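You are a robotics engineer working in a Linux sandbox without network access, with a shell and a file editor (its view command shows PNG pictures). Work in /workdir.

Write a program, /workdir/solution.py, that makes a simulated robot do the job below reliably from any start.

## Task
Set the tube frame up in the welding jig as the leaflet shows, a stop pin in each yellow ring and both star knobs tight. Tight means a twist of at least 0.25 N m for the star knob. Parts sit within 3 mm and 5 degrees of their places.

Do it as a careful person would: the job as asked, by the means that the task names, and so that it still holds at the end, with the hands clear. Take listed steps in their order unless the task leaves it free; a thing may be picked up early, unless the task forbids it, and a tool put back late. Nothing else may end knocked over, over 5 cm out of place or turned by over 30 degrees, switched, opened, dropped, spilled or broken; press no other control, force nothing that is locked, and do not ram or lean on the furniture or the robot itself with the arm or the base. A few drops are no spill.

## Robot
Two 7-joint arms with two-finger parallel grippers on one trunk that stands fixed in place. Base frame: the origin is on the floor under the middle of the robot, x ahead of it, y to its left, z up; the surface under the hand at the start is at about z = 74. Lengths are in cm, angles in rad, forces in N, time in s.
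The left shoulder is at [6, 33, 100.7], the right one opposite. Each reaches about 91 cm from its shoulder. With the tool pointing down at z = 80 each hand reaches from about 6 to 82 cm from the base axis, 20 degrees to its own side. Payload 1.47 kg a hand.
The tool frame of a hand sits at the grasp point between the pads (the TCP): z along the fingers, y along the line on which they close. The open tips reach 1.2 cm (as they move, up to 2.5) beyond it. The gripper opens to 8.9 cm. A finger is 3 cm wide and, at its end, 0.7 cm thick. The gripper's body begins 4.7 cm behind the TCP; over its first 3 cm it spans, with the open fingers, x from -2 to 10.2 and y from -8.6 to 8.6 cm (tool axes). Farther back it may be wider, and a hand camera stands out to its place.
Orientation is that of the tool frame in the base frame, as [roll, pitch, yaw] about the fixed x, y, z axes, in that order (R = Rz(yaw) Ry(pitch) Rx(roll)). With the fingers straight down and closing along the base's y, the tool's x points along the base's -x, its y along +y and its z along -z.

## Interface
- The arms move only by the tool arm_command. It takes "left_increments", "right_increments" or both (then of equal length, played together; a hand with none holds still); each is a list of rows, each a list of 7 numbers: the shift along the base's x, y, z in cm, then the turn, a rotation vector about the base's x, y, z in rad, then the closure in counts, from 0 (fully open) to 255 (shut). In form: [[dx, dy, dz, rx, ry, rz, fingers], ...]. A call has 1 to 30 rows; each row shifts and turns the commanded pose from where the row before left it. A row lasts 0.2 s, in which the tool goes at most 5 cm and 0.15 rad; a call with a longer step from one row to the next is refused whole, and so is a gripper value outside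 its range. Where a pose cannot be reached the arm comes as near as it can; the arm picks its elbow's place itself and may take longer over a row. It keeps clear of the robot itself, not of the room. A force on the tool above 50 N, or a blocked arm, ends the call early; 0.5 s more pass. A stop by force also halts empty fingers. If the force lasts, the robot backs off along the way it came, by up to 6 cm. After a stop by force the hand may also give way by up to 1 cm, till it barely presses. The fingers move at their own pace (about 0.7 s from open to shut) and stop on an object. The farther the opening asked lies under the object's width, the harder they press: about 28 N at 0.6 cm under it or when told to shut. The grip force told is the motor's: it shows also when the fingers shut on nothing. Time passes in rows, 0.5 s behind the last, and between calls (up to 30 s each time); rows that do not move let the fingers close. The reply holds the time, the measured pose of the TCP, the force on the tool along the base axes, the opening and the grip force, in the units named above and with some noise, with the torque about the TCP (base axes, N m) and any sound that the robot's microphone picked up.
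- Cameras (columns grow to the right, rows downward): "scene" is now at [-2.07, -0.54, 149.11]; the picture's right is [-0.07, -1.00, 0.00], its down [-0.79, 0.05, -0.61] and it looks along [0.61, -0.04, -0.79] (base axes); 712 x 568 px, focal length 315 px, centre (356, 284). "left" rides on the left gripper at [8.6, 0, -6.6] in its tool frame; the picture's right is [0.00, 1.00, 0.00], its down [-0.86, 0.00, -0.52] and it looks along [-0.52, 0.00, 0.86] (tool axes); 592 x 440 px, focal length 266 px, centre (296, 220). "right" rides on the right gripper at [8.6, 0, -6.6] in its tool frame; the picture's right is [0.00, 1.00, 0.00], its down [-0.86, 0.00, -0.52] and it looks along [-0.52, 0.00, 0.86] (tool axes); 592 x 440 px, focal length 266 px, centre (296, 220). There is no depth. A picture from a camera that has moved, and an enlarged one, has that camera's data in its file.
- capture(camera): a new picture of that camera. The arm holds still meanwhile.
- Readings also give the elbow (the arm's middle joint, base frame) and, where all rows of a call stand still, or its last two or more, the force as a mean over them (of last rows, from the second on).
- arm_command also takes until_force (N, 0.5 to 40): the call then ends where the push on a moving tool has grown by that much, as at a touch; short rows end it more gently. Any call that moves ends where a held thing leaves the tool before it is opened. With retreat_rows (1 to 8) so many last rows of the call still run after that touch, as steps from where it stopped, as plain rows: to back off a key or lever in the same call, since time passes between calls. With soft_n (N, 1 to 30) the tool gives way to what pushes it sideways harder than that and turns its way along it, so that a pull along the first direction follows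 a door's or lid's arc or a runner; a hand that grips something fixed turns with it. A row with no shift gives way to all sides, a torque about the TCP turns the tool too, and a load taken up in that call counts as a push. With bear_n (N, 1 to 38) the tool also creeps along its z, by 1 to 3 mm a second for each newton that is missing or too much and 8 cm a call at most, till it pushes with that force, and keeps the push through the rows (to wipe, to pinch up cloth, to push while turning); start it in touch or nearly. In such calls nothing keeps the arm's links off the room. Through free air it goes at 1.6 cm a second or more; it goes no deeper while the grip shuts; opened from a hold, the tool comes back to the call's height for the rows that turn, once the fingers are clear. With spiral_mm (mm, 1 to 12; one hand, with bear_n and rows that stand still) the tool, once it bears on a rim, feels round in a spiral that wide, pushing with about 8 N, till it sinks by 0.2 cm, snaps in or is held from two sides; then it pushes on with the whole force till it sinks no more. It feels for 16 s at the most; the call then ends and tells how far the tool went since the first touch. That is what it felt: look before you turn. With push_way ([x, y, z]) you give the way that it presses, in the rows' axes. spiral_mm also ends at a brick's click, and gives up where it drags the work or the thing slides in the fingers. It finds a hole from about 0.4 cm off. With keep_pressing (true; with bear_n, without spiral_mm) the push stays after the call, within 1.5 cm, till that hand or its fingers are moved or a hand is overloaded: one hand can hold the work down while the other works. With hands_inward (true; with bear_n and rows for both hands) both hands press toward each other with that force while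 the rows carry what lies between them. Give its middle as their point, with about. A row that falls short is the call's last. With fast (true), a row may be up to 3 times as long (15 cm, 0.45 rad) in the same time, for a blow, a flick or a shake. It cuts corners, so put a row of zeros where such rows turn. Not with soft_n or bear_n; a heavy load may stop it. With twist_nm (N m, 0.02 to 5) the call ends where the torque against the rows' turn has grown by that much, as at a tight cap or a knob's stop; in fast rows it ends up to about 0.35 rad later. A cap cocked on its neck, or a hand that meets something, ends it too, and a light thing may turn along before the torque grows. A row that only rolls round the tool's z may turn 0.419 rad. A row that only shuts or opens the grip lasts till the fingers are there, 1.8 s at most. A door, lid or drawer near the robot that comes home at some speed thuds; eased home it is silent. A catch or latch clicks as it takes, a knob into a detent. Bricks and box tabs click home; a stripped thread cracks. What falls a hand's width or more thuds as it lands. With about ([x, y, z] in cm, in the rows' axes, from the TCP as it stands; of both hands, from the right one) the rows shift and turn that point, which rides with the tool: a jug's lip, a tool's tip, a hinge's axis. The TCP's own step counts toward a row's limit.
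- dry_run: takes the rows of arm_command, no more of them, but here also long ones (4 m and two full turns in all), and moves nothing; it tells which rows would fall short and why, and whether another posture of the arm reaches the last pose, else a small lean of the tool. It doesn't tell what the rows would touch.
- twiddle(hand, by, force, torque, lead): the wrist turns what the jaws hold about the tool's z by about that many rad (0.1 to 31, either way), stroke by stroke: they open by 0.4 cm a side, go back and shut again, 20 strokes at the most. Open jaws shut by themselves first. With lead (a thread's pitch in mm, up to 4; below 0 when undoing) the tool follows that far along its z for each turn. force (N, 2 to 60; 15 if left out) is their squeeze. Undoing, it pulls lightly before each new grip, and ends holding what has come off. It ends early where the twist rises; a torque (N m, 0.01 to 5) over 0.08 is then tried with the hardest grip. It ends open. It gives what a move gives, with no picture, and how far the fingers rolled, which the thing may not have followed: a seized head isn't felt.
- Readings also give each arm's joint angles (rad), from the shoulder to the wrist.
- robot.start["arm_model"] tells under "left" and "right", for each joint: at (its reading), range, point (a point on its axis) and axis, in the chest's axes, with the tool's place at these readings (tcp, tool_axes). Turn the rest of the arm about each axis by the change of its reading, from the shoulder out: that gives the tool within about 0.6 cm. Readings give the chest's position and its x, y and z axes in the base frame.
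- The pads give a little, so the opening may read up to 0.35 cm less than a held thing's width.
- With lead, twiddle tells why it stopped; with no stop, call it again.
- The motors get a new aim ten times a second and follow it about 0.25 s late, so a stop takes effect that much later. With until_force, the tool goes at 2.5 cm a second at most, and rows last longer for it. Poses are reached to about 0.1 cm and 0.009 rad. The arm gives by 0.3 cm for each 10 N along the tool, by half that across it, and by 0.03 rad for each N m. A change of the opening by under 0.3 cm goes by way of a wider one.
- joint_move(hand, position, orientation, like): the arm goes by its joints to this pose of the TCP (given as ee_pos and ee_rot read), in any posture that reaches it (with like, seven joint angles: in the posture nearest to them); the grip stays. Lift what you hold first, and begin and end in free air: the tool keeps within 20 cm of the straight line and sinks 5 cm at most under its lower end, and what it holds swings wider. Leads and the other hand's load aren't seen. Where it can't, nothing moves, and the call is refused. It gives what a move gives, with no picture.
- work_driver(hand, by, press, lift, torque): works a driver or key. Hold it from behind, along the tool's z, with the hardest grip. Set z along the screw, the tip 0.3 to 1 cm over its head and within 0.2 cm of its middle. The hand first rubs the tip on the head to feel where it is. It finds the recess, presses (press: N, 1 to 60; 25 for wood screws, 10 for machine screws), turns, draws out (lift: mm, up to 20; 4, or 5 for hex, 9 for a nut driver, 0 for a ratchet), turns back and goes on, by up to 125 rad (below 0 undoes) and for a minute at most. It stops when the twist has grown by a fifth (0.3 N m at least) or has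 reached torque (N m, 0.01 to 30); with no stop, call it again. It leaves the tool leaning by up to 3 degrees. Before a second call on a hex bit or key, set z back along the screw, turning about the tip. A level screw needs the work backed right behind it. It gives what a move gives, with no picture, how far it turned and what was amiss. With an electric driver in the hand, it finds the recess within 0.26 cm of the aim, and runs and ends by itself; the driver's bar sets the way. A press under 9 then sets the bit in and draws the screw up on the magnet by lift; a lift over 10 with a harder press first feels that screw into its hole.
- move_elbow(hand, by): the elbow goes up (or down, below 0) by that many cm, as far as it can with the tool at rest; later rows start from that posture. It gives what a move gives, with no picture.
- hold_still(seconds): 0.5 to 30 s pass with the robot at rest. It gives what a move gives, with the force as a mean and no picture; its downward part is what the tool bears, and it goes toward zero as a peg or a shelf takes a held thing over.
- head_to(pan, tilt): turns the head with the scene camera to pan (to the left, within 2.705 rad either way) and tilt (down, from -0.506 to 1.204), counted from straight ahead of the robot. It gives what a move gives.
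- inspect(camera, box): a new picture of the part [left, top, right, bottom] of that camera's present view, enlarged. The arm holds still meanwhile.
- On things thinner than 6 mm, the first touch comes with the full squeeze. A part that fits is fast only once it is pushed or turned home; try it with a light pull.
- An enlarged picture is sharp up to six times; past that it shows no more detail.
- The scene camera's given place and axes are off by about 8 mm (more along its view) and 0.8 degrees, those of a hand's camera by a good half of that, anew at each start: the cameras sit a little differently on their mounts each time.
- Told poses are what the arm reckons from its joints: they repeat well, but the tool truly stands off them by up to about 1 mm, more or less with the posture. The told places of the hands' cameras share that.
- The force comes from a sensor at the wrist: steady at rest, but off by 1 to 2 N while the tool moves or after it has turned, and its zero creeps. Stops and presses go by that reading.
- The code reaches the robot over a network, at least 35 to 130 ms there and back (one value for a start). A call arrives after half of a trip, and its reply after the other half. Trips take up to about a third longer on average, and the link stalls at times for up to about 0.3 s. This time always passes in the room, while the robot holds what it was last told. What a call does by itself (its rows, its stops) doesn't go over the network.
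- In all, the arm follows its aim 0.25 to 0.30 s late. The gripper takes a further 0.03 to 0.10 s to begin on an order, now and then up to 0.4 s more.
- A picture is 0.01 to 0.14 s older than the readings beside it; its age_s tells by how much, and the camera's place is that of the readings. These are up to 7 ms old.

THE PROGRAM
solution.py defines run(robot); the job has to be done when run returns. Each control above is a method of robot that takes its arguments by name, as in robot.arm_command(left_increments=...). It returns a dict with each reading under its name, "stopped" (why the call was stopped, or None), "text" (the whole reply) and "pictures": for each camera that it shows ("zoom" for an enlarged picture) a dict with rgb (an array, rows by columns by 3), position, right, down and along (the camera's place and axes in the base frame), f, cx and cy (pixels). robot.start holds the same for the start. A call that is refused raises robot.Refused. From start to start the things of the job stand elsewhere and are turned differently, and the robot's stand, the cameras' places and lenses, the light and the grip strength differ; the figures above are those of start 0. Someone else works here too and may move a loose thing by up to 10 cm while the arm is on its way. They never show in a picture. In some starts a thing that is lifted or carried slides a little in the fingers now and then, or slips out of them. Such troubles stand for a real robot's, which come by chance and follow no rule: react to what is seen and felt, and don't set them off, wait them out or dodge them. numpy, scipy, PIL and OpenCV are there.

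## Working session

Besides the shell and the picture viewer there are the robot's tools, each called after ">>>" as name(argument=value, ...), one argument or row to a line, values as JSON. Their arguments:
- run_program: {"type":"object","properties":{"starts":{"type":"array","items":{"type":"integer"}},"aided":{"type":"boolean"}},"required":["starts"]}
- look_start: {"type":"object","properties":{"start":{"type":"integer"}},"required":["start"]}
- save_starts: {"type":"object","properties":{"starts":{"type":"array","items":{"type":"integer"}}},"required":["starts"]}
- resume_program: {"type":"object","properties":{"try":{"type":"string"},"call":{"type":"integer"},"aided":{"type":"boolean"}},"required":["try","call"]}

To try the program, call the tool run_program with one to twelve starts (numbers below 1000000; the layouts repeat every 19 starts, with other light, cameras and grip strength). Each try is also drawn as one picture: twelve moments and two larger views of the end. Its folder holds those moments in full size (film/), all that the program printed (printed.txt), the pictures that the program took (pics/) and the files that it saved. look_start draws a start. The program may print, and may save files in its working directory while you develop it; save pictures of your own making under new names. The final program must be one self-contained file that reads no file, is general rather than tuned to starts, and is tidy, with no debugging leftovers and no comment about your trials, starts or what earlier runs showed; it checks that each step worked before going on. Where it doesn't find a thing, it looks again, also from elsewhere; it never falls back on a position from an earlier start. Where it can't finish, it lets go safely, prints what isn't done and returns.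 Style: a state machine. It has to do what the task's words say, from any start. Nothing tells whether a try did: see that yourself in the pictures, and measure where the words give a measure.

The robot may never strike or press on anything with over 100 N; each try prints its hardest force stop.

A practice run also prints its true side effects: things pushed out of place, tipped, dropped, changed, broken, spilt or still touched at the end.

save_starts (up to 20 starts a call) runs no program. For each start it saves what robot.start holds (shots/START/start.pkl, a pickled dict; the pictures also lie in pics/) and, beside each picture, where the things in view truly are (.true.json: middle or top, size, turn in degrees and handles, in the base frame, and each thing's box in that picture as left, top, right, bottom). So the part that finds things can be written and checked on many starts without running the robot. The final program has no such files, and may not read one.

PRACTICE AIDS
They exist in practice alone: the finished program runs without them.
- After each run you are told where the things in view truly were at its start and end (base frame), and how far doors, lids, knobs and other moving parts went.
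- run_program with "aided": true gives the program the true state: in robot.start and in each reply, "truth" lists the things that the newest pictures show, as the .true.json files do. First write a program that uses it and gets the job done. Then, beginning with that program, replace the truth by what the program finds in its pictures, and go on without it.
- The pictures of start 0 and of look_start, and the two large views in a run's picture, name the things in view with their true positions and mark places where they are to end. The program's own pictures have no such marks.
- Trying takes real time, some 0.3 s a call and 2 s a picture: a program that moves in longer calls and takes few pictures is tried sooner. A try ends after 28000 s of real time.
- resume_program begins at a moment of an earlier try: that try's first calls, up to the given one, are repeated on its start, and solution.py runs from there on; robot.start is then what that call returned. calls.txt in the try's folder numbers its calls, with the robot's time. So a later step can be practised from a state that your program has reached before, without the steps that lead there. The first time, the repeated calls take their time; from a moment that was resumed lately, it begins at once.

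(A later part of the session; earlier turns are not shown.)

```bash
cd /workdir && cat src/f_hand.py src/g_plan.py
```

```text
# --------------------------------------------------------------------------
# The hand, and the ways in which it can hold each part
# --------------------------------------------------------------------------

FULL_OPENING = 8.89
PAD = 1.6            # half a pad's width
WRIST_BACK = 24.7    # from the TCP back along the tool to the wrist's offset
WRIST_OFFSET = 7.6
UPPER_ARM, FOREARM = 29.8, 35.1
FOREARM_SKEW = 0.22  # of the axis about which it rolls
ARM_LENGTH = 64.2    # from the shoulder to the wrist, nearly stretched
MAX_SPIN = 2.8
MAX_LEAN = 1.1
CAMERA_ON_TOOL = pose_at((8.6, 0, -6.6), unit([(0, 1, 0), (-0.86, 0, -0.52), (-0.52, 0, 0.86)]).T)


def finger_tip(opening):
    """How far the tips reach beyond the TCP."""
    return np.sqrt(5.5 ** 2 - (opening / 2 - 0.893) ** 2) - 3.004


def along_edges(lofts, step):
    edges = [edge[:2] for loft in lofts for edge in Shape.edges(loft)]
    points = [np.linspace(a, b, int(np.linalg.norm(b - a) / step) + 2) for a, b in edges]
    return np.unique(np.concatenate(points).round(3), axis=0)


class HandModel:
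    """The gripper at one opening, in the tool's frame."""

    def __init__(self, opening):
        half, tip = opening / 2, finger_tip(opening)
        pad = block((-PAD, PAD), (half, half + 0.7), (tip - 3.9, tip))
        backing = np.r_[block((-0.9, 0.9), (half, half + 1.35), (tip - 3.9, tip - 1.6)),
                        block((-0.9, 0.9), (half, half + 0.8), [tip - 1.0])]
        links = np.r_[block((-1.9, 1.9), (1.0, 5.8 + 0.65 * half), (-9.0, tip - 6.8)),
                      block((-1.7, 1.7), (half, half + 2.3), [tip - 3.9])]
        palm = np.r_[block((-3.8, 3.8), (-5.3, 5.3), (-13, -8)), block((-2.3, 3.2), (-5.3, 5.3), [-4.7])]
        plug = block((-5.7, -3), (-2.5, 2.5), (-12, -8))
        camera = block((7.2, 11.3), (-1.7, 1.7), (-11, -6))
        wrist = lathe([(-27, 5.5), (-12, 4.8)], 10)
        pads, backings, links = ([loft, loft * (-1, -1, 1)] for loft in (pad, backing, links))
        fingers = along_edges(pads + backings, 0.75)
        self.fingers = fingers[fingers[:, 2] > tip - 3.3]
        self.body = np.r_[along_edges(links + [palm, plug, camera], 2.6), along_edges([wrist], 5.5)]
        self.jaws = [Hull.around(loft) for loft in pads + backings + links]
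        self.bulk = [Hull.around(loft) for loft in (palm, plug, camera, wrist)]


@lru_cache(maxsize=None)
def hand_model(opening):
    return HandModel(opening)


@dataclass
class Grasps:
    """Tool poses in a part's frame, with what speaks against each."""

    poses: np.ndarray
    costs: np.ndarray
    width: float

    @classmethod
    def listed(cls, entries, width):
        """From (tool axes, point of the part, its place across the pad, its depth behind the tips, cost)."""
        poses = [pose_at(point, axes) @ pose_at((-across, 0, depth - finger_tip(width)))
                 for axes, point, across, depth, _ in entries]
        return cls(np.array(poses), np.array([entry[-1] for entry in entries]), width)

    @classmethod
    def for_round(cls, yaws, tilts, point, width):
        seats = [(0, 1.1), (0, 0.7), (0, 0.35)]
        seats += [(side * across, depth) for side in (1, -1)
                  for across, depth in ((0.5, 0.9), (0.4, 0.35), (0.8, 0.5), (1.25, 0.7))]
        return cls.listed([(tool_axes(yaw, tilt), point, across, depth,
                            abs(across) + 2 * (1.1 - depth) ** 2 + 4 * abs(np.sin(2 * yaw)))
                           for yaw in np.radians(yaws) for tilt in np.radians(tilts) for across, depth in seats], width)

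    @classmethod
    def for_long(cls, offsets, lows, rolls=()):
        """Across a tube or bar, with the pads' lowest corner so low under its middle; rolled ones from its sides."""
        holds = list(itertools.product([0], np.radians([-30, -15, 0, 15, 25, 35, 45, 55]), offsets, lows))
        holds += itertools.product(np.radians(rolls), np.radians([0, 15, 35, 50]), offsets[:5], (0.3, -0.3))
        return cls.listed([(turn(X * roll) @ tool_axes(yaw, tilt), offset * X, 0,
                            (low - PAD * abs(np.sin(tilt))) / np.cos(tilt), (offset / 4) ** 2 + 4 * (lows[0] - low))
                           for yaw in (0, np.pi) for roll, tilt, offset, low in holds], TUBE)


GRASPS = {
    PIN: Grasps.for_round([0], [*range(-135, 136, 15), 22, 37, 52, -38, -52, 78, -78, 128], 0.6 * Z, 2.4),
    LONG: Grasps.for_long([0, 2.5, -2.5, 5, -5, 7.5, -7.5, 9.7, -9.7], [0.9, 0.3, -0.25], [90, -90]),
    SHORT: Grasps.for_long([0, 1.5, -1.5, 3, -3, 4.5, -4.5], [0.9, 0.3, -0.25], [90, -90]),
    CROSS: Grasps.for_long([0, 1.7, 3.4, 4.3], [0.9, 0.3, -0.25]),
    CLAMP: Grasps.for_long([0, 2, 4, 7], [0.36], [90]),
    KNOB: Grasps.for_round([90, -90, 78, -78, 102, -102],
                           [-45, -33, -15, 0, 15, 25, 35, 45, 55, 62, 90, -90, 123, 135, -135], 0 * Z, 4.3),
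}


def between_pads(points):
    """Those of the points, in the tool's frame, on which the pads can close."""
    return points[(abs(points[:, 0]) < PAD) & (points[:, 2] < finger_tip(TUBE))]


def pinches(part):
    """Any tool poses at which the pads meet the part at opposite spots, each with an opening and a cost."""
    points, radius = carry(part.pose, part.kind.shape.points), part.kind.shape.radius
    for yaw, tilt, aside, depth in itertools.product(
            np.arange(36) * ROUND / 36, (0, 0.35, 0.7), (0, 0.3, -0.3, 0.6, -0.6), (0.7, 0.1, -0.5, -1.1)):
        axes = tool_axes(heading(part.pose[:3, 0]) + yaw, tilt)
        tool = pose_at(part.pose[:3, 3] + axes @ (aside * radius, 0, depth - finger_tip(TUBE)), axes)
        pinched = between_pads(carry(inverse(tool), points))
        if len(pinched) and 0.9 < np.ptp(pinched[:, 1]) < 5:
            sides = pinched[:, 1].min(), pinched[:, 1].max()
            pinched = pinched[pinched[:, 2] < finger_tip(TUBE) - 0.3]
            spots = (pinched[abs(pinched[:, 1] - side) < 0.08, ::2] for side in sides)
            skew = cdist(*spots).min(initial=np.inf) / np.ptp(sides)
            if skew < 0.45:
                opening = np.ceil(2 * np.ptp(sides) + 1.2) / 2
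                yield shifted(tool, np.mean(sides) * axes[:, 1]), opening, 10 * skew + 3 * abs(aside) - 2 * depth


def drawn_back(tool, distance):
    """The tool moved off what it grips, as straight up as its pads allow."""
    closing = tool[:3, 1]
    return shifted(tool, distance * unit(Z - closing[2] * closing))


def placed_by(poses, points):
    return np.swapaxes(poses[:, :3, :3] @ points.T, 1, 2) + poses[:, None, :3, 3]


def posture(tools, shoulder):
    """For tool poses: the lean as a level vector, and the spin, counted from the way out from the shoulder."""
    side, ahead = tools[..., :3, 0], tools[..., :3, 2]
    level_side = side + ahead * side[..., 2:] / np.maximum(1 - ahead[..., 2:], 1e-6)
    lean = unit(ahead * (1, 1, 0)) * np.arccos(np.clip(-ahead[..., 2:], -1, 1))
    return lean, wrap(heading(level_side) - heading(tools[..., :3, 3] - shoulder))


def wrist_of(tools, shoulder):
    ahead = tools[..., :3, 2]
    back = tools[..., :3, 3] - WRIST_BACK * ahead
    return back - WRIST_OFFSET * unit(np.cross(ahead, np.cross(Z, back - shoulder)))


def wrist_bend(ahead, wrist):
    """How far the tool points under the forearm's line with the elbow up; the wrist may flip where that is none."""
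    stretch = np.linalg.norm(wrist, axis=-1, keepdims=True)
    fold = np.arccos(np.clip((stretch ** 2 + FOREARM ** 2 - UPPER_ARM ** 2) / (2 * stretch * FOREARM), -1, 1))
    dip = fold + FOREARM_SKEW - np.arcsin(wrist[..., 2:] / stretch)
    return -(ahead * (unit(wrist * (1, 1, 0)) * np.sin(dip) + Z * np.cos(dip))).sum(-1)


def strain(tools, shoulder):
    """How awkward each tool pose is for the arm; infinite where it is out of reach."""
    lean, spin = posture(tools, shoulder)
    lean, wrist = np.linalg.norm(lean, axis=-1), wrist_of(tools, shoulder) - shoulder
    stretch, out = np.linalg.norm(wrist, axis=-1), np.linalg.norm(wrist[..., :2], axis=-1)
    bend = wrist_bend(tools[..., :3, 2], wrist)
    cost = (2 * lean ** 2 + 0.1 * spin ** 2 + 8 * abs(tools[..., 2, 1]) + 20 * np.maximum(0.3 - bend, 0) ** 2
            + (np.maximum(stretch - 60, 0) / 3) ** 2 + (np.maximum(30 - out, 0) / 8) ** 2)
    possible = (stretch < ARM_LENGTH) & (out > 15) & (abs(spin) < MAX_SPIN) & (lean < MAX_LEAN) & (bend > -0.25)
    return np.where(possible, cost, np.inf)


def crowding(tools, opening, terrain, shoulder):
    """How near each tool pose brings the hand to other things; infinite where it touches."""
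    hand = hand_model(opening)
    cost = np.zeros(len(tools))
    fingers = placed_by(tools, hand.fingers)
    for margin, price in ((0.125, np.inf), (0.25, 2.0), (0.5, 1.0), (1.0, 0.4)):
        cost += np.where((fingers[..., 2] < terrain.height(fingers, margin) + 0.2).any(1), price, 0)
    free = np.isfinite(cost)
    forearm = wrist_of(tools[free], shoulder)[:, None] + ring_of(3.5, -5.5, 6)
    body = np.concatenate([placed_by(tools[free], hand.body), forearm], 1)
    for margin, price in ((0.5, np.inf), (1.0, 1.0), (2.0, 0.3)):
        cost[free] += np.where((body[..., 2] < terrain.height(body, margin) + margin).any(1), price, 0)
    return cost

# --------------------------------------------------------------------------
# Choosing what to move, and how
# --------------------------------------------------------------------------

HOVER = {PIN: 3.1, LONG: 2.9, SHORT: 3.2, CROSS: 3.1, CLAMP: 3.9, KNOB: 1.95}
PIN_DROP = 0.8
THREAD = 0.75  # a knob comes down so far as it is screwed on
RELAY_PRICE = 3.5
OPENING_SLACKS = ((1.6, 0.0), (0.9, 0.5), (0.5, 1.5))  # wider than the part by, price

# How a part can be put down to be taken afresh: turned so when let go, from so high, to come to lie so.
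PUT_FLAT = [(FLAT, 0.0, FLAT)]
PUT_MITRED = PUT_FLAT + [way for side in (ON_SIDE, ON_SIDE.T)
                         for way in ((side, 0.0, side), (turn(0.39 * rotvec_of(side)), 0.4, FLAT))]
LAY_BYS = {PIN: PUT_FLAT + [(ON_END, PIN_DROP, ON_END)], LONG: PUT_MITRED, SHORT: PUT_MITRED, CROSS: PUT_FLAT,
           CLAMP: PUT_FLAT + [(ON_SIDE, 0.0, ON_SIDE), (turn(X * 0.73), 0.45, FLAT)],
           KNOB: PUT_FLAT + [(ON_SIDE, 0.4, ON_SIDE)]}


@dataclass
class Holds:
    """For each of a kind's grasps, the best way for one arm to take it at one pose."""

    costs: np.ndarray
    tools: np.ndarray
    openings: np.ndarray

    @classmethod
    def at(cls, kind, pose, terrain, arm):
        grasps = GRASPS[kind]
        alike = np.array([pose @ pose_at(0, symmetry) for symmetry in kind.symmetries])
        tools = alike[:, None] @ grasps.poses
        costs = np.repeat(arm.strain(tools)[None], len(OPENING_SLACKS), 0)
        within = np.isfinite(costs[0])
        for layer, (slack, price) in zip(costs, OPENING_SLACKS):
            crowded = crowding(tools[within], grasps.width + slack, terrain, arm.shoulder)
            layer[within] += price + crowded
            layer[~within] = np.inf
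            within[within] = crowded > 0.5
        each = np.arange(len(grasps.costs))
        slack, symmetry = np.unravel_index(costs.reshape(-1, len(each)).argmin(0), costs.shape[:2])
        return cls(costs[slack, symmetry, each], tools[symmetry, each], grasps.width + np.array(OPENING_SLACKS)[slack, 0])


@dataclass
class Stop:
    """Where a part is set down from hover above, at most drop short of that, and how it then lies."""

    seat: np.ndarray
    hover: float
    drop: float
    rest: np.ndarray
    final: bool = False

    @classmethod
    def in_jig(cls, kind, place):
        seat = shifted(place, THREAD * Z) if kind is KNOB else place
        return cls(seat, HOVER[kind], PIN_DROP if kind is PIN else 0.0, seat, final=True)

    @property
    def fall(self):
        return (self.rest - self.seat)[:3, 3]

    @property
    def topples(self):
        return self.fall[2] < -0.1


@dataclass
class Move:
    """One part taken by one arm at the tool pose pick and let go at put."""

    cost: float = np.inf
    part: Thing = None
    arm: "Arm" = None
    pick: np.ndarray = None
    put: np.ndarray = None
    openings: tuple = ()
    stop: Stop = None


def cheapest(moves):
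    return min(moves, key=lambda move: move.cost, default=Move())


def levelled(kind, pose):
    """A pin's pose spun about its own axis so that its y is level."""
    if kind is not PIN:
        return pose
    axis = pose[:3, 2]
    lean = np.arccos(np.clip(axis[2], -1, 1))
    return pose_at(pose[:3, 3], turn(Z * heading(axis) * (np.sin(lean) > 0.01)) @ turn(Y * lean))


def free_spot(footprint, terrain, arms):
    """A point of the bench between the arms round which there is room for the footprint, or None."""
    between = (-20, np.mean([arm.shoulder[1] for arm in arms]), TABLE)
    spots = np.mgrid[-31:-16:1.0, -40:41:1.0, TABLE:TABLE + 1].reshape(3, -1).T
    spots = spots[np.argsort(np.linalg.norm((spots - between) * (1.5, 1, 1), axis=1))]
    under = spots[:, None] + footprint
    crowded = sum(((terrain.height(under, margin) > TABLE) | ~on_bench(under, margin)).any(1) for margin in (1, 2, 4))
    return spots[crowded.argmin()] if crowded.min() < 3 else None


class Planner:
    """Plans for one arrangement of the things; beginning with a parked arm costs parked_price."""

    def __init__(self, things, arms, used_stops=(), parked_price=0.3):
        self.things, self.arms, self.used_stops, self.parked_price = things, arms, used_stops, parked_price
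        self.terrains, self.known = {}, {}

    def terrain(self, without=None):
        if without not in self.terrains:
            self.terrains[without] = Terrain(solids_of(t for t in self.things if t is not without))
        return self.terrains[without]

    def holds(self, part, pose, arm):
        without = part if apart(part.pose, pose) < 2 * part.kind.shape.radius + 3 else None
        key = part.kind, pose.tobytes(), arm, without
            self.known[key] = Holds.at(part.kind, levelled(part.kind, pose), self.terrain(without), arm)

    def move(self, part, start, stop):
        moves = []
        for arm in self.arms:
            take, leave = self.holds(part, start, arm), self.holds(part, shifted(stop.seat, stop.drop * Z), arm)
            costs = GRASPS[part.kind].costs + take.costs + leave.costs
            if start is part.pose:
                costs += 30 * max(SURE - part.support, 0) + arm.parked * self.parked_price
            best = costs.argmin()
            moves.append(Move(costs[best], part, arm, take.tools[best], leave.tools[best],
                              (take.openings[best], leave.openings[best]), stop))
        return cheapest(moves)

    def lay_bys(self, kind):
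        """Stops on the free bench, from which a part can be taken afresh."""
            self.known[kind] = []
            for (held, drop, lying), yaw in itertools.product(LAY_BYS[kind], spins(Z, 8)):
                if kind in SMALL and held is FLAT and yaw[0, 0] < 1:
                    continue
                seat, rest = (pose_at(Z * kind.shape.drop(rotation), yaw @ rotation) for rotation in (held, lying))
                pivot = kind.shape.points[(kind.shape.points @ held[2]).argmin()]
                toppling = (carry(seat, pivot) - carry(rest, pivot)) * (1, 1, 0)
                hand = np.outer((3, 6, 9), unit(toppling))
                spot = free_spot(np.r_[carry(seat, kind.shape.points[::7]), hand], self.terrain(), self.arms)
                if spot is not None:
                    self.known[kind].append(Stop(shifted(seat, spot), 1.5 + drop, drop, shifted(rest, spot + toppling)))
        return self.known[kind]

    def covering(self, part):
        """The parts that lie on this one."""
        top = carry(part.pose, 0.8 * part.kind.shape.points) + 0.7 * Z
        return [t for t in self.things if t.kind in ORDER and t.pose[2, 3] > part.pose[2, 3] + 1 and t.holds_any(top)]

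    def blocking(self, part, place):
        """The other loose parts that lie at that place."""
        points = carry(place, part.kind.shape.points[::3] * (0.8, 0.9, 0.9)) + np.array([0, 2, 4])[:, None, None] * Z
        return [t for t in self.things if t.kind in ORDER and t is not part and not t.placed and t.holds_any(points)]

    def toward(self, part, start, place, relays=2):
        """The first of the moves that take the part to its place, with the cost of them all."""
        moves = [self.move(part, start, Stop.in_jig(part.kind, place))]
        if relays and moves[0].cost > RELAY_PRICE + 1:
            for stop in self.lay_bys(part.kind):
                first = self.move(part, start, stop)
                repeats = sum(angle_between(stop.seat, used.seat) < 0.1 for used in self.used_stops)
                cost = first.cost + RELAY_PRICE * (1 + repeats)
                if cost < cheapest(moves).cost:
                    moves.append(replace(first, cost=cost + self.toward(part, stop.rest, place, relays - 1).cost))
        return cheapest(moves)

    def next_move(self, parts, places):
        """Share the parts out among the places, and begin with the easiest."""
        moves = [[Move() if self.blocking(part, place) else self.toward(part, part.pose, place) for place in places]
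                 for part in parts]
        costs = np.reshape([[min(move.cost, 1e3) for move in row] for row in moves], (len(parts), len(places)))
        return cheapest(moves[i][j] for i, j in zip(*linear_sum_assignment(costs)))

    def pluck(self, part):
        """The best pinch for a part that is only to be laid aside."""
        return cheapest(Move(cost + arm.strain(tool) + crowding(tool[None], opening, self.terrain(part), arm.shoulder)[0],
                             part, arm, tool, openings=(opening,))
                        for tool, opening, cost in pinches(part) for arm in self.arms)

    def shove(self, part, places):
        """The cheapest push along the bench after which the part can be taken."""
        shape, moves = part.kind.shape, []
        core = carry(part.pose, shape.points[::3] * (1, 0.8, 0.8))
        azimuth = 0.0 if part.kind in SMALL else heading(part.pose[:3, 0])
        for way in ring_of(1.0, 0, 8 if part.kind in SMALL else 4) @ turn(Z * azimuth).T:
            for distance in (3.0, 6.0, 10.0, 15.0, 20.0):
                swept = core + np.arange(0.5, distance + 0.5, 0.5)[:, None, None] * way
                end = shifted(part.pose, distance * way)
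                if (swept[..., 2] < self.terrain(part).height(swept)).any() or not on_bench(swept, 3.0).all():
                    break
                push = cheapest(self.push(part, way, distance, arm) for arm in self.arms)
                if push.cost < cheapest(moves).cost:
                    later = Thing(part.kind, end)
                    planner = Planner([later if t is part else t for t in self.things], self.arms)
                    moves.append(replace(push, cost=push.cost + 0.2 * distance + planner.next_move([later], places).cost))
        return cheapest(moves)

    def push(self, part, way, distance, arm):
        """Where the fingers come down behind the part, and where they end."""
        body = carry(part.pose, part.kind.shape.points) - part.pose[:3, 3]
        across = np.cross(Z, way)
        opening = 4.0 if np.ptp(body @ across) > 8 else 0.0
        rear = part.pose[:3, 3] + way * (body @ way).min() + Z * (body[:, 2].min() + min(np.ptp(body[:, 2]), TUBE) / 2)
        ways = []
        for yaw, tilt in itertools.product(np.arange(0, 4, 2 if opening else 1) * np.pi / 2, (0, 0.3, 0.55, 0.7, 0.8, 0.9)):
            axes = tool_axes(heading(way) + yaw, tilt)
            tips = hand_model(opening).fingers @ axes.T
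            tips = tips[tips[:, 2] < tips[:, 2].min() + 0.1]
            touching = rear - (tips @ way).max() * way - tips[:, 2].min() * Z
            ways += [(pose_at(touching + aside * across - back * way, axes), back, 2 * abs(aside) + 0.3 * back)
                     for back in (0.7, 1.2, 1.7, 2.3, 3.0) for aside in (0, 0.5, -0.5, 1, -1)]
        starts, backs, prices = map(np.array, zip(*ways))
        costs = prices + crowding(starts, opening, self.terrain(), arm.shoulder) + arm.strain(starts)
        ends = starts.copy()
        for _ in range(12):
            ends[:, :3, 3] += np.outer(backs + distance, way) / 12
            costs += (crowding(ends, opening, self.terrain(part), arm.shoulder) + arm.strain(ends)) / 12
        best = costs.argmin()
        return Move(costs[best], part, arm, starts[best], ends[best], (opening, opening))
```

```bash
cd /workdir && cat src/h_arm.py; cat dev/tail.py dev/x_drop.py dev/build.py
```

```text
# --------------------------------------------------------------------------
# The robot
# --------------------------------------------------------------------------


class Setback(Exception):
    """A step did not turn out as planned."""


class Link:
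    """Makes the robot's calls and keeps its latest readings."""

    def __init__(self, robot):
        self.robot, self.readings = robot, dict(robot.start)

    def call(self, control, **arguments):
        try:
            reply = getattr(self.robot, control)(**arguments)
        except self.robot.Refused as refusal:
            raise Setback(f"{control} was refused: {refusal}") from refusal
        self.readings.update(reply)
        return reply

    def picture(self, camera, box=None):
        if box is None:
            return self.call("capture", camera=camera)["pictures"][camera]
        return self.call("inspect", camera=camera, box=np.round(box).astype(int).tolist())["pictures"]["zoom"]


def paced(poses, step):
    """One pose for each row of a move through these poses that starts and ends gently."""
    twists = [twist_between(a, b) for a, b in itertools.pairwise(poses)]
    marks = np.cumsum([0] + [max(np.linalg.norm(t[:3]) / step, np.linalg.norm(t[3:]) / 0.14, 1e-6) for t in twists])
    count = int(marks[-1]) + (3 if marks[-1] > 0.4 else 1)
    speeds = np.minimum(np.minimum(np.arange(count) + 1, count - np.arange(count)), 3)
    places = np.interp(speeds.cumsum() / speeds.sum() * marks[-1], marks, np.arange(len(marks))) * (1 - 1e-9)
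    return [nudged(poses[int(place)], place % 1 * twists[int(place)]) for place in places]


class Arm:
    """One arm with its gripper and camera; poses are in the jig's frame."""

    def __init__(self, link, name):
        self.link, self.name, self.side = link, name, 1 if name == "left" else -1
        self.mount, self.frame, self.usual_frame = np.zeros(6), np.eye(4), np.eye(4)
        self.lens = link.readings["pictures"][name]
        self.opening, self.shunned = FULL_OPENING, []
        self.parked = self.fell_short = False

    def reading(self, name):
        return self.link.readings[f"{self.name}_{name}"]

    @property
    def told(self):
        return pose_at(self.reading("ee_pos"), Rotation.from_euler("xyz", self.reading("ee_rot")).as_matrix())

    @property
    def pose(self):
        return self.frame @ self.told

    @property
    def shoulder(self):
        return carry(self.usual_frame, np.add(self.link.readings["chest position"], (6, 33 * self.side, 0)))

    @property
    def model(self):
        return hand_model(round(self.reading("width"), 1))

    def strain(self, tools):
        """As strain, and dearer round the poses at which something went wrong."""
        cost = strain(tools, self.shoulder)
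        for pose in self.shunned:
            unlike = np.linalg.norm((tools - pose)[..., :3, :] / (0.5, 0.5, 0.5, 2.0), axis=(-2, -1))
            cost = cost + 4 * np.exp(-unlike ** 2)
        return cost

    def follow(self, poses, **options):
        """Go through the poses, one a row; gives why that ended early, or None."""
        back = self.frame[:3, :3]
        closure = round(255 * (1 - min(self.opening / FULL_OPENING, 1)))
        rows = [(twist_between(a, b).reshape(2, 3) @ back).round(5).ravel().tolist() + [closure]
                for a, b in itertools.pairwise([self.pose, *poses])]
        for first in range(0, len(rows), 30):
            reply = self.link.call("arm_command", **{f"{self.name}_increments": rows[first:first + 30]}, **options)
            if reply["stopped"]:
                trace("stopped", reply["stopped"], self.reading("ft_force"), twist_between(poses[-1], self.pose))
                return reply["stopped"]
        return None

    def go(self, *legs, step=4.5):
        """Move freely along each list of poses in turn."""
        poses = [self.pose]
        for leg in legs:
            poses += paced([poses[-1], *leg], step)
        stopped = self.follow(poses[1:] + poses[-1:] * 2)
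        if stopped:
            raise Setback(f"the {self.name} arm was stopped: {stopped}")
        if apart(self.pose, poses[-1]) > 0.7 or angle_between(self.pose, poses[-1]) > 0.06:
            trace("short", twist_between(poses[-1], self.pose), self.reading("joint angles"))
            self.shunned.append(poses[-1])
            self.fell_short = True
            raise Setback(f"the {self.name} arm fell short")

    def settle(self, pose):
        """Close in on a pose nearby."""
        for leeway in (1, 1.5, 2):
            if apart(self.pose, pose) > 0.04 * leeway or angle_between(self.pose, pose) > 0.004 * leeway:
                self.go([pose], step=2.0)
        trace("settled", twist_between(pose, self.pose) * [1, 1, 1, 57, 57, 57])

    def feel(self, poses, force, step=0.45):
        """Move slowly till the push has grown by force; gives how far short of the end that was."""
        self.follow(paced([self.pose, *poses], step) + poses[-1:], until_force=force)
        return apart(self.pose, poses[-1])

    def set_fingers(self, opening):
        self.opening = opening
        self.follow([self.pose] * 3)
        return self.reading("width")

    def travel(self, goal, terrain, load=np.zeros((0, 3)), land=True):
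        """Go over whatever is in the way, no higher than it takes; load is points in the tool's frame."""
        hands = self.model, hand_model(round(max(self.opening, self.reading("width")), 1))
        points = np.concatenate([load] + [np.r_[hand.fingers, hand.body] for hand in hands])
        start, routes = self.pose, []
        (lean0, spin0), (lean1, spin1) = posture(start, self.shoulder), posture(goal, self.shoulder)
        length = apart(start, goal) + 12 * (abs(spin1 - spin0) + np.linalg.norm(lean1 - lean0))
        shares = np.linspace(0, 1, int(length / 1.5) + 2)
        for bulge in (0, 0.15, 0.3):
            poses = []
            for share in shares:
                position = (1 - share) * start[:3, 3] + share * goal[:3, 3] - X * bulge * length * np.sin(np.pi * share)
                yaw = heading(position - self.shoulder) + spin0 + share * (spin1 - spin0)
                poses.append(pose_at(position, turn(np.cross(lean0 + share * (lean1 - lean0), Z)) @ tool_axes(yaw)))
            poses = np.array(poses)
            swept = placed_by(poses, points)
            needs = np.maximum((terrain.height(swept, 1.75) + 1.5 - swept[..., 2]).max(1), 0)
            poses[:, 2, 3] += (needs - 0.6 * length * abs(shares - shares[:, None])).max(1)
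            routes.append((needs.max() + 12 * bulge + np.minimum(strain(poses, self.shoulder), 30).mean(), list(poses)))
        route = min(routes, key=lambda entry: entry[0])[1]
        trace("travel", self.name, goal[:3, 3], "top", max(p[2, 3] for p in route), "ends", route[0][2, 3] - start[2, 3], route[-1][2, 3] - goal[2, 3])
        self.go(route[:1], route[1:], *[[goal]] * land, step=3.5 if len(load) else 4.5)
        trace("joints", self.reading("joint angles"), self.reading("elbow"))

    def rise(self, height):
        """Go straight up to that height, and toward the shoulder where the arm doesn't manage that."""
        for inward in (0, 0, 6, 6):
            if self.pose[2, 3] < height - 1:
                way = inward * unit((self.shoulder - self.pose[:3, 3]) * (1, 1, 0)) + Z * (height - self.pose[2, 3])
                self.follow(paced([self.pose, shifted(self.pose, way)], 2.0))

    def swing(self, position, joints):
        self.link.call("joint_move", hand=self.name, position=position, orientation=[np.pi, 0.0, 0.0], like=joints)
        if np.linalg.norm(self.told[:3, 3] - position) > 3:
            raise Setback(f"the {self.name} arm did not get to its waiting place")

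    def park(self):
        """Lift the hand out of the other arm's way and out of the scene camera's view."""
        if not self.parked:
            self.swing([27.0, 42.0 * self.side, 123.0], [-0.4, -0.64, 0.0, 1.82, 0.0, 1.97, -0.4])
            self.parked = True

    def unpark(self):
        self.parked = self.fell_short = False
        self.swing([60.0, 27.0 * self.side, 101.0], [0.1, 0.15, 0.0, 1.7, 0.0, 1.3, 0.1])

    @property
    def ready_pose(self):
        return self.frame @ pose_at((60.0, 27.0 * self.side, 101.0), tool_axes(0))

    @property
    def contorted(self):
        joints = np.array(self.reading("joint angles"))
        return self.fell_short or abs(joints[[0, 2, 4]]).max() > 1.7 or joints[5] < 0.1

    def look(self, points=None, margin=3.0):
        """A view from the hand, enlarged round the points if there are any."""
        box = None if points is None else self.view_of(self.lens).box_around(points, margin)
        return self.view_of(self.link.picture(self.name, box))

    def view_of(self, picture):
        """The picture as taken from where the tool now is."""
        placed = dict(zip(("right", "down", "along", "position"), (self.told @ CAMERA_ON_TOOL)[:3].T))
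        return View(picture | placed, self.mount, self.frame, [hull.at(self.pose) for hull in self.model.jaws])

    def sight_jig(self, view, centre, solids):
        """Tie the arm's frame afresh to the holes that show round centre; gives the view in that frame."""
        moves = freedoms(0.3 * np.eye(3), np.diag([0.004, 0.004, 0.008]))
        moves[:, :3] -= np.cross(moves[:, 3:], centre)
        match = fit(PLATE_FACE, np.eye(4), [view], moves, solids)
        trace("jig", carry(match.pose, centre) - centre, 57 * rotvec_of(match.pose[:3, :3]), match.support, match.seen)
        if match.support > 0.35:
            self.frame = inverse(match.pose) @ self.frame
        return self.view_of(view.picture)


class Head:
    """The scene camera."""

    def __init__(self, link):
        self.link, self.mount, self.frame = link, np.zeros(6), np.eye(4)
        self.lens = link.readings["pictures"]["scene"]

    def view_of(self, picture, screens=()):
        return View(picture, self.mount, self.frame, screens)

    def look(self, points, margin=3.0, arm=None):
        screens = [hull.at(arm.pose) for hull in arm.model.jaws + arm.model.bulk] if arm else []
        return self.view_of(self.link.picture("scene", self.view_of(self.lens).box_around(points, margin)), screens)

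    def panorama(self):
        """The whole bench, put together from enlarged pictures."""
        whole = self.view_of(self.lens)
        bench = np.mgrid[TABLE_X[0]:TABLE_X[1], TABLE_Y[0]:TABLE_Y[1] + 1, TABLE:2:4].reshape(3, -1).T
        pixels = whole.project(bench[whole.frames(bench, 0)])
        size = np.round(whole.size * max(whole.f / 1450, 1 / 6))

        def starts(values, span):
            return np.linspace(values.min(), values.max() - span, int(np.ptp(values) // (span - 4)) + 1)

        tiles = []
        for top in starts(pixels[:, 1], size[1]):
            for left in starts(pixels[abs(pixels[:, 1] - top - size[1] / 2) < size[1] / 2, 0], size[0]):
                corner = np.clip(np.round((left, top)), 0, whole.size - size)
                tiles.append(self.link.picture("scene", np.r_[corner, corner + size]))
        return self.view_of(stitched(tiles))


import pickle, time, traceback
np.set_printoptions(precision=2, suppress=True, linewidth=200)
_LOG = open("trace.txt", "w")
_N = [0]
def _fmt(a):
    if isinstance(a, (float, np.floating)): return "%.2f" % a
    if isinstance(a, tuple): return "(" + " ".join(map(_fmt, a)) + ")"
    if isinstance(a, (list, np.ndarray)): return "[" + " ".join("%.2f" % x for x in np.ravel(a)) + "]"
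    return str(a)
def trace(*a):
    _LOG.write(" ".join(map(_fmt, a)) + "\n"); _LOG.flush()
_print = print
def print(*a):
    trace("!!", *a); _print(*a)
def sketch(name, views, items):
    _N[0] += 1
    trace("sketch", _N[0], name)
    names = {id(k.shape): k.name for k in ORDER + (RACK, LEAFLET)}
    vs = [dict(picture=dict(v.picture, rgb=cv2.imencode(".png", v.rgb)[1]), eye=v.eye, axes=v.axes, screens=[(h.planes, h.corners) for h in v.screens]) for v in views]
    job = _JOB[0]
    pickle.dump(dict(name=name, views=vs, items=[(names.get(id(s), "face"), p) for s, p in items], things=[(t.kind.name, t.pose, t is job.move.part) for t in job.things],
                     tool=job.move.arm.pose if job.move.arm else None, held=job.held), open("sk%03d.pkl" % _N[0], "wb"))
_JOB = []
_LIMIT = [2800]
_T0 = time.time()
_choose = JigJob.choose
def _limited(self):
    if self.link.readings["clock"] > _LIMIT[0] or self.searches > 1:
        print("DEV LIMIT"); return State.FINISH
    return _choose(self)
JigJob.choose = _limited
def run(robot):
    t0 = time.time()
    if len(robot.start.get("pictures", {})) < 3:
        robot.start["pictures"] = {c: robot.capture(camera=c)["pictures"][c] for c in ("scene", "left", "right")}
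    _LIMIT[0] += robot.start["clock"]
    _JOB.append(JigJob(robot))
    try:
        _JOB[0].run()
    except Exception:
        print(traceback.format_exc())
    _print("real", round(time.time() - t0), "clock", _JOB[0].link.readings["clock"], "moves", _JOB[0].moves)

_LIMIT[0] = 4000
_LEFT = {k: 1 for k in ORDER}
_carry = JigJob.carry
def _dropping(self):
    part, arm = self.move.part, self.move.arm
    if not (self.move.stop.final and _LEFT[part.kind] and (part.kind is not PIN or len(self.open_places(PIN)) < 4)):
        return _carry(self)
    _LEFT[part.kind] -= 1
    rng = np.random.default_rng(int(self.link.readings["clock"] * 10))
    def go(*legs, step):
        del arm.go
        n = max(1, int(len(legs[1]) * rng.uniform(0.6, 0.92)))
        arm.go(legs[0], legs[1][:n], step=step)
        arm.set_fingers(7.0)
        raise Setback("TEST DROP " + part.kind.name + _fmt(arm.pose[:3, 3]))
    arm.go = go
    return _carry(self)
JigJob.carry = _dropping
"""python3 dev/build.py [final] [extra.py ...]"""
import sys,glob,re
src=''.join(open(f).read().rstrip('\n')+'\n'+('\n' if i else '\n') for i,f in enumerate(sorted(glob.glob('/workdir/src/*.py'))))
src=re.sub(r'\n{4,}','\n\n\n',src).rstrip('\n')+'\n'
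if 'final' in sys.argv:
    src=''.join(l for l in src.splitlines(True) if not re.match(r'\s*(trace|sketch)\(',l))
else:
    src+=open('/workdir/dev/tail.py').read()+''.join(open(f).read() for f in sys.argv[1:])
compile(src,'solution.py','exec');open('/workdir/solution.py','w').write(src);print(src.count('\n'),'lines')

import dis,builtins,os,ast
os.chdir('/tmp');G={'__name__':'__main__'};code=compile(src,'solution.py','exec');exec(code,G)
def walk(c):
    for i in dis.get_instructions(c):
        if i.opname=='LOAD_GLOBAL' and i.argval not in G and not hasattr(builtins,i.argval): print('UNDEFINED',i.argval,c.co_name,i.positions.lineno)
    for k in c.co_consts:
        if hasattr(k,'co_code'): walk(k)
walk(code)
tree=ast.parse(src)
defined={n.name for n in ast.walk(tree) if isinstance(n,(ast.FunctionDef,ast.ClassDef))}|{n.attr for n in ast.walk(tree) if isinstance(n,ast.Attribute) and isinstance(n.ctx,ast.Store)}|{n.id for c in ast.walk(tree) if isinstance(c,ast.ClassDef) for b in c.body if not isinstance(b,ast.FunctionDef) for n in ast.walk(b) if isinstance(n,ast.Name)}
import numpy,cv2,itertools,time,pickle,traceback,io
from scipy.spatial.transform import Rotation
known=set().union(*map(dir,(numpy,numpy.ndarray,numpy.linalg,numpy.random,numpy.random.Generator,cv2,itertools,Rotation,list,dict,set,str,time,pickle,traceback,io.StringIO)))|{'equations','vertices','fun','x','start','Refused','inspect'}
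for n in ast.walk(tree):
    if isinstance(n,ast.Attribute) and n.attr not in defined|known: print('ATTR?',n.attr,n.lineno)
```

```bash
cd /workdir && sed -n 1,300p src/i_job.py
```

```text
# --------------------------------------------------------------------------
# The state machine
# --------------------------------------------------------------------------

BENCH_HEIGHT = 74.0  # roughly; the hand cameras measure it
# A mitred tube comes down so far aside along its y, and slides home between these heights.
LEAD_IN = {LONG: (0.25, 0.6, 0.3), SHORT: (-0.2, 1.7, 0.8)}
KNOB_TORQUE = 0.45
SEEK_SPOTS = [(15, 8), (15, -12), (0, 25), (26, 32), (5, 50), (-24, 42), (-5, 0), (-26, 0),
              (0, -27), (26, -32), (5, -48), (-24, -42)]
MAX_SETBACKS = 30
MAX_MOVES = 90
MAX_SEARCHES = 5


class State(Enum):
    CALIBRATE = auto()
    SURVEY = auto()
    CHOOSE = auto()
    SEEK = auto()
    APPROACH = auto()
    GRIP = auto()
    CARRY = auto()
    LOWER = auto()
    RELEASE = auto()
    SHOVE = auto()
    PLUCK = auto()
    RESEAT = auto()
    TIGHTEN = auto()
    RECOVER = auto()
    FINISH = auto()
    END = auto()


class JigJob:
    """Each state is a method of the same name that gives the next state."""

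    def __init__(self, robot):
        self.link = Link(robot)
        self.head = Head(self.link)
        self.arms = [Arm(self.link, "left"), Arm(self.link, "right")]
        self.things = []
        self.phantoms = []     # sightings that a close look has disproved
        self.used_stops = []   # where the present part has been put down on its way
        self.doubted = []      # placed tubes that may be keeping another out
        self.move = Move()
        self.held = None       # the carried part's pose in the tool's frame
        self.seat = None       # where that part is to be set down
        self.calibrated = False
        self.surveyed = False  # nothing was touched since the last survey
        self.setbacks = self.moves = self.searches = 0

    def run(self):
        state = State.CALIBRATE
        while state is not State.END:
            trace("==", state.name, self.link.readings["clock"])
            try:
                state = getattr(self, state.name.lower())()
            except Setback as setback:
                print(f"{state.name.lower()}: {setback}")
                self.setbacks += 1
                state = State.RECOVER if self.setbacks < MAX_SETBACKS + 3 else State.END
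        for task in self.undone():
            print("Not done:", task)

    # What is known

    def open_places(self, kind):
        return [place for place in kind.places if not any(t.kind is kind and t.sits_at(place) for t in self.things)]

    def loose(self, kind):
        return [t for t in self.things if t.kind is kind and not t.placed]

    def slack_knobs(self):
        return [t for t in self.things if t.kind is KNOB and t.placed and not t.tight]

    def undone(self):
        tasks = [f"{len(self.open_places(kind))} x {kind.name} not in place" for kind in ORDER if self.open_places(kind)]
        return tasks + ["star knob not tight"] * len(self.slack_knobs())

    def next_kind(self):
        return next((kind for kind in ORDER if self.open_places(kind)), None)

    def solids(self, without=None):
        return solids_of(t for t in self.things if t is not without)

    def terrain(self, without=None):
        return Terrain(self.solids(without))

    def clear_away(self, but=None):
        """Park every arm but that one, and make that one ready."""
        for arm in self.arms:
            arm.frame = arm.usual_frame
            if not arm.parked and arm.contorted:
                arm.rise(20.0)
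                arm.unpark()
            if not arm.parked and arm is not but:
                arm.travel(arm.ready_pose, self.terrain())
                arm.park()
        if but and but.parked:
            but.unpark()

    # Finding things

    def calibrate(self):
        for arm in self.arms:
            arm.park()
        plate, picture = self.sight_plate()
        plates = []
        for arm in self.arms:
            arm.frame = arm.usual_frame = inverse(plate)
            self.clear_away(but=arm)
            result = calibrate(self.calibration_pictures(arm), plate, 3.0)
            if result is None:
                raise Setback(f"the {arm.name} camera does not make out the jig")
            arm.mount, arm.usual_frame = result[0], inverse(result[1])
            plates.append(result[1])
        self.clear_away()
        result = calibrate([picture], nudged(plates[0], twist_between(*plates) / 2), 0.001)
        if result is None:
            raise Setback("the cameras disagree about the jig")
        self.head.mount, self.head.frame = result[0], inverse(result[1])
        self.calibrated = True
        return State.SURVEY

    def sight_plate(self):
        """The plate's rough pose in the base frame, and an enlarged picture of it."""
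        z = BENCH_HEIGHT - TABLE
        for pan in (0.0, 0.6, -0.6):
            self.link.call("head_to", pan=pan, tilt=0.92)
            self.head.lens = self.link.picture("scene")
            for distance, bearing in itertools.product((60, 35, 85), (0, 0.5, -0.5)):
                view = self.head.look(turn(Z * (pan + bearing))[None] @ (distance, 0, z), 28.0)
                rings = view.on_level(ring_pixels(view, z), z)
                if len(rings):
                    view = self.head.look(rings.mean(0)[None], 23.0)
                    plate = find_plate([view], z)
                    if plate is not None:
                        return plate, view.picture
        raise Setback("the jig is not to be seen")

    def calibration_pictures(self, arm):
        outward = unit(-arm.shoulder * (1, 1, 0))
        middle = -outward * max(6, np.hypot(*arm.shoulder[:2]) - 61)
        pictures = []
        for aside, height, spin, tilt in ((10, 18, -1.7, 0), (10, 13, 0, 0), (-10, 13, 0, 0), (-10, 18, 1.7, 0),
                                          (0, 13, 0.7, 0), (0, 12, 1.4, 0.65)):
            position = middle + arm.side * aside * np.cross(Z, outward) + height * Z
            arm.go([pose_at(position, tool_axes(heading(outward) + arm.side * spin, tilt))])
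            self.link.call("hold_still", seconds=0.6)
            pictures.append(arm.look().picture)
        return pictures

    def survey(self):
        """Look the whole bench over: check what is in place, and find everything else anew."""
        self.clear_away()
        view = self.head.panorama()
        placed = [t for t in self.things if t.placed]
        kept = [part for part in placed if still_shows(part, view, solids_of(t for t in placed if t is not part))]
        search = Search(view, kept, self.phantoms)
        search.find({kind: max(len(kind.places), 1) - sum(t.kind is kind for t in kept)
                     for kind in (LEAFLET, RACK, LONG, SHORT, CROSS, CLAMP, KNOB, PIN)})
        trace("lost", *[(t.kind.name, t.pose[:3, 3], t in kept) for t in placed if t not in kept or not t.placed])
        self.things, self.surveyed = search.things, True
        sketch("survey", [view], [(t.kind.shape, t.pose) for t in self.things])
        trace("found", *[(t.kind.name, t.pose[:3, 3], t.pose[2, 2], t.support) for t in self.things if t not in kept])
        return State.CHOOSE

    def seek(self):
        """Look for the next part with the hand cameras, where the scene camera may not see it."""
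        kind, sightings = self.next_kind(), []
        self.searches += 1
        self.things = [t for t in self.things if t not in self.loose(kind)]
        for spot in SEEK_SPOTS:
            arm = min(self.arms, key=lambda arm: abs(arm.shoulder[1] - spot[1]))
            self.clear_away(but=arm)
            sightings += self.look_around(arm, np.r_[spot, TABLE], kind)
            if any(part.support > SURE for part in sightings):
                break
        if not sightings:
            self.phantoms = []
            return State.SURVEY
        self.things.append(max(sightings, key=lambda part: part.support))
        return State.CHOOSE

    def look_around(self, arm, spot, kind):
        """Search round a spot from a hand's breadth or two above it; lists the part if one is there."""
        axes = [tool_axes(heading(spot - arm.shoulder), tilt) for tilt in (0.2, 0.5, 0.8)]
        poses = np.array([pose_at(spot - a @ (-2.8, 0, 12.2), a) for a in axes])
        arm.opening = FULL_OPENING
        arm.travel(poses[arm.strain(poses).argmin()], self.terrain(), land=False)
        view = arm.look()
        found = Search(view, self.things, self.phantoms).find({kind: 1})
        sketch("around", [view], [(t.kind.shape, t.pose) for t in found])
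        trace("around", spot, *[(t.pose[:3, 3], t.pose[:3, 2], t.support) for t in found])
        return found

    # Choosing

    def choose(self):
        kind = self.next_kind()
        if self.setbacks >= MAX_SETBACKS or self.moves >= MAX_MOVES:
            return State.FINISH
        if kind is None:
            return State.TIGHTEN if self.slack_knobs() else State.FINISH if self.surveyed else State.SURVEY
        new_stage = kind in (LONG, CLAMP) and self.move.part and self.move.part.kind is not kind
        if new_stage and not self.surveyed:
            return State.SURVEY
        self.doubted = [t for t in self.doubted if t in self.things and t.placed]
        if self.doubted:
            return State.RESEAT
        planner, places = Planner(self.things, self.arms, self.used_stops), self.open_places(kind)
        parts = [part for part in self.loose(kind) if not planner.covering(part)]
        if self.adopt(planner.next_move(parts, places)):
            return State.APPROACH
        if not self.surveyed:
            return State.SURVEY
        if self.adopt(cheapest(planner.shove(part, places) for part in parts)):
            return State.SHOVE
        in_the_way = [t for part in self.loose(kind) for place in places
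                      for t in planner.covering(part) + planner.blocking(part, place)]
        if self.adopt(cheapest(planner.pluck(t) for t in set(in_the_way or parts) if not t.tight)):
            return State.PLUCK
        return State.SEEK if self.searches < MAX_SEARCHES else State.FINISH

    def adopt(self, move):
        """Make that the present move, if it is a possible one."""
        if move.cost < np.inf:
            self.move = move
        return move.cost < np.inf

    # Fetching

    def approach(self):
        """Measure the part from close by, and plan its move again with that."""
        part, arm = self.move.part, self.move.arm
        trace("move", part.kind.name, arm.name, self.move.cost, self.move.stop.final, part.pose[:3, 3], part.pose[:3, 2], "to", self.move.stop.seat[:3, 3], self.move.stop.seat[:3, 2])
        if not self.examine():
            return State.CHOOSE
        planner = Planner(self.things, self.arms, self.used_stops, parked_price=3.0)
        places = self.open_places(part.kind)
        if self.move.stop.final:
            places = [place for place in places if apart(place, self.move.stop.seat) < 2]
        if not places or part.placed:
            return State.CHOOSE
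        return State.GRIP if self.adopt(planner.next_move([part], places)) and self.move.arm is arm else State.CHOOSE

    def pluck(self):
        """Pinch a part that is wedged or in the way, to lay it aside."""
        part, arm = self.move.part, self.move.arm
        trace("pluck", part.kind.name, arm.name, self.move.cost, part.pose[:3, 3], part.pose[:3, 2])
        ready = self.examine() and self.adopt(Planner(self.things, [arm]).pluck(part))
        return State.GRIP if ready else State.CHOOSE

    def reseat(self):
        """Measure a placed tube from close by, and set it in afresh unless it lies just right."""
        part = self.doubted.pop()
        place = part.nearest_place

        def planned(arms):
            return self.adopt(Planner(self.things, arms).toward(part, part.pose, place, relays=0))

        ready = planned(self.arms) and self.examine() and apart(part.pose, place) > 0.1 and planned([self.move.arm])
        return State.GRIP if ready else State.CHOOSE

    def examine(self):
        """Refine the part's pose from above; False if it lies otherwise than was thought."""
        part, kind = self.move.part, self.move.part.kind
        self.moves += 1
        self.clear_away(but=self.move.arm)
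        views, solids, starts = self.close_views(), self.solids(part), [part.pose]
        if not lies_square(kind, part.pose):
            rolls = (0, 0.4, -0.4) if kind in SLENDER else (0,)
            starts = [nudged(part.pose, np.r_[np.multiply(part.sight, depth), roll * part.pose[:3, 0]])
                      for depth in range(-3, 4) for roll in rolls]
        match = max((fit(kind.shape, start, views, resting_moves(kind, start, 0.7), solids) for start in starts),
                    key=lambda match: merit(kind, match))
        match = fit(kind.shape, match.pose, views, resting_moves(kind, match.pose, 0.5), solids)
        trace("examined", twist_between(part.pose, match.pose) * [1, 1, 1, 57, 57, 57], match.support, match.ends, match.seen)
        sketch("examine", views, [(kind.shape, match.pose)])
        if match.beats(LIKELY) or (match.support > LIKELY and Thing(kind, match.pose).placed):
            part.pose, part.support = match.pose, 1.0
            return True
        self.things.remove(part)
        self.phantoms.append(part)
        found = self.look_around(self.move.arm, part.pose[:3, 3], kind)
        if not found or found[0].support < LIKELY or apart(found[0].pose, part.pose) > 3:
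            raise Setback(f"the {kind.name} is not where it was seen")
        self.things += found
        return False

    def close_views(self):
        """The part from over where it is to be gripped, and from more sides unless it lies square on the bench."""
        part, arm, tool, terrain = self.move.part, self.move.arm, self.move.pick, self.terrain()
        arm.opening = GRASPS[part.kind].width + 3.0
        arm.travel(drawn_back(tool, 6.0), terrain, land=False)
        points = carry(part.pose, part.kind.shape.points)
        raised = part.kind in SLENDER and part.pose[2, 3] > TABLE + TUBE
        views = self.views_of(part, arm) if raised else [arm.look(points)]
```

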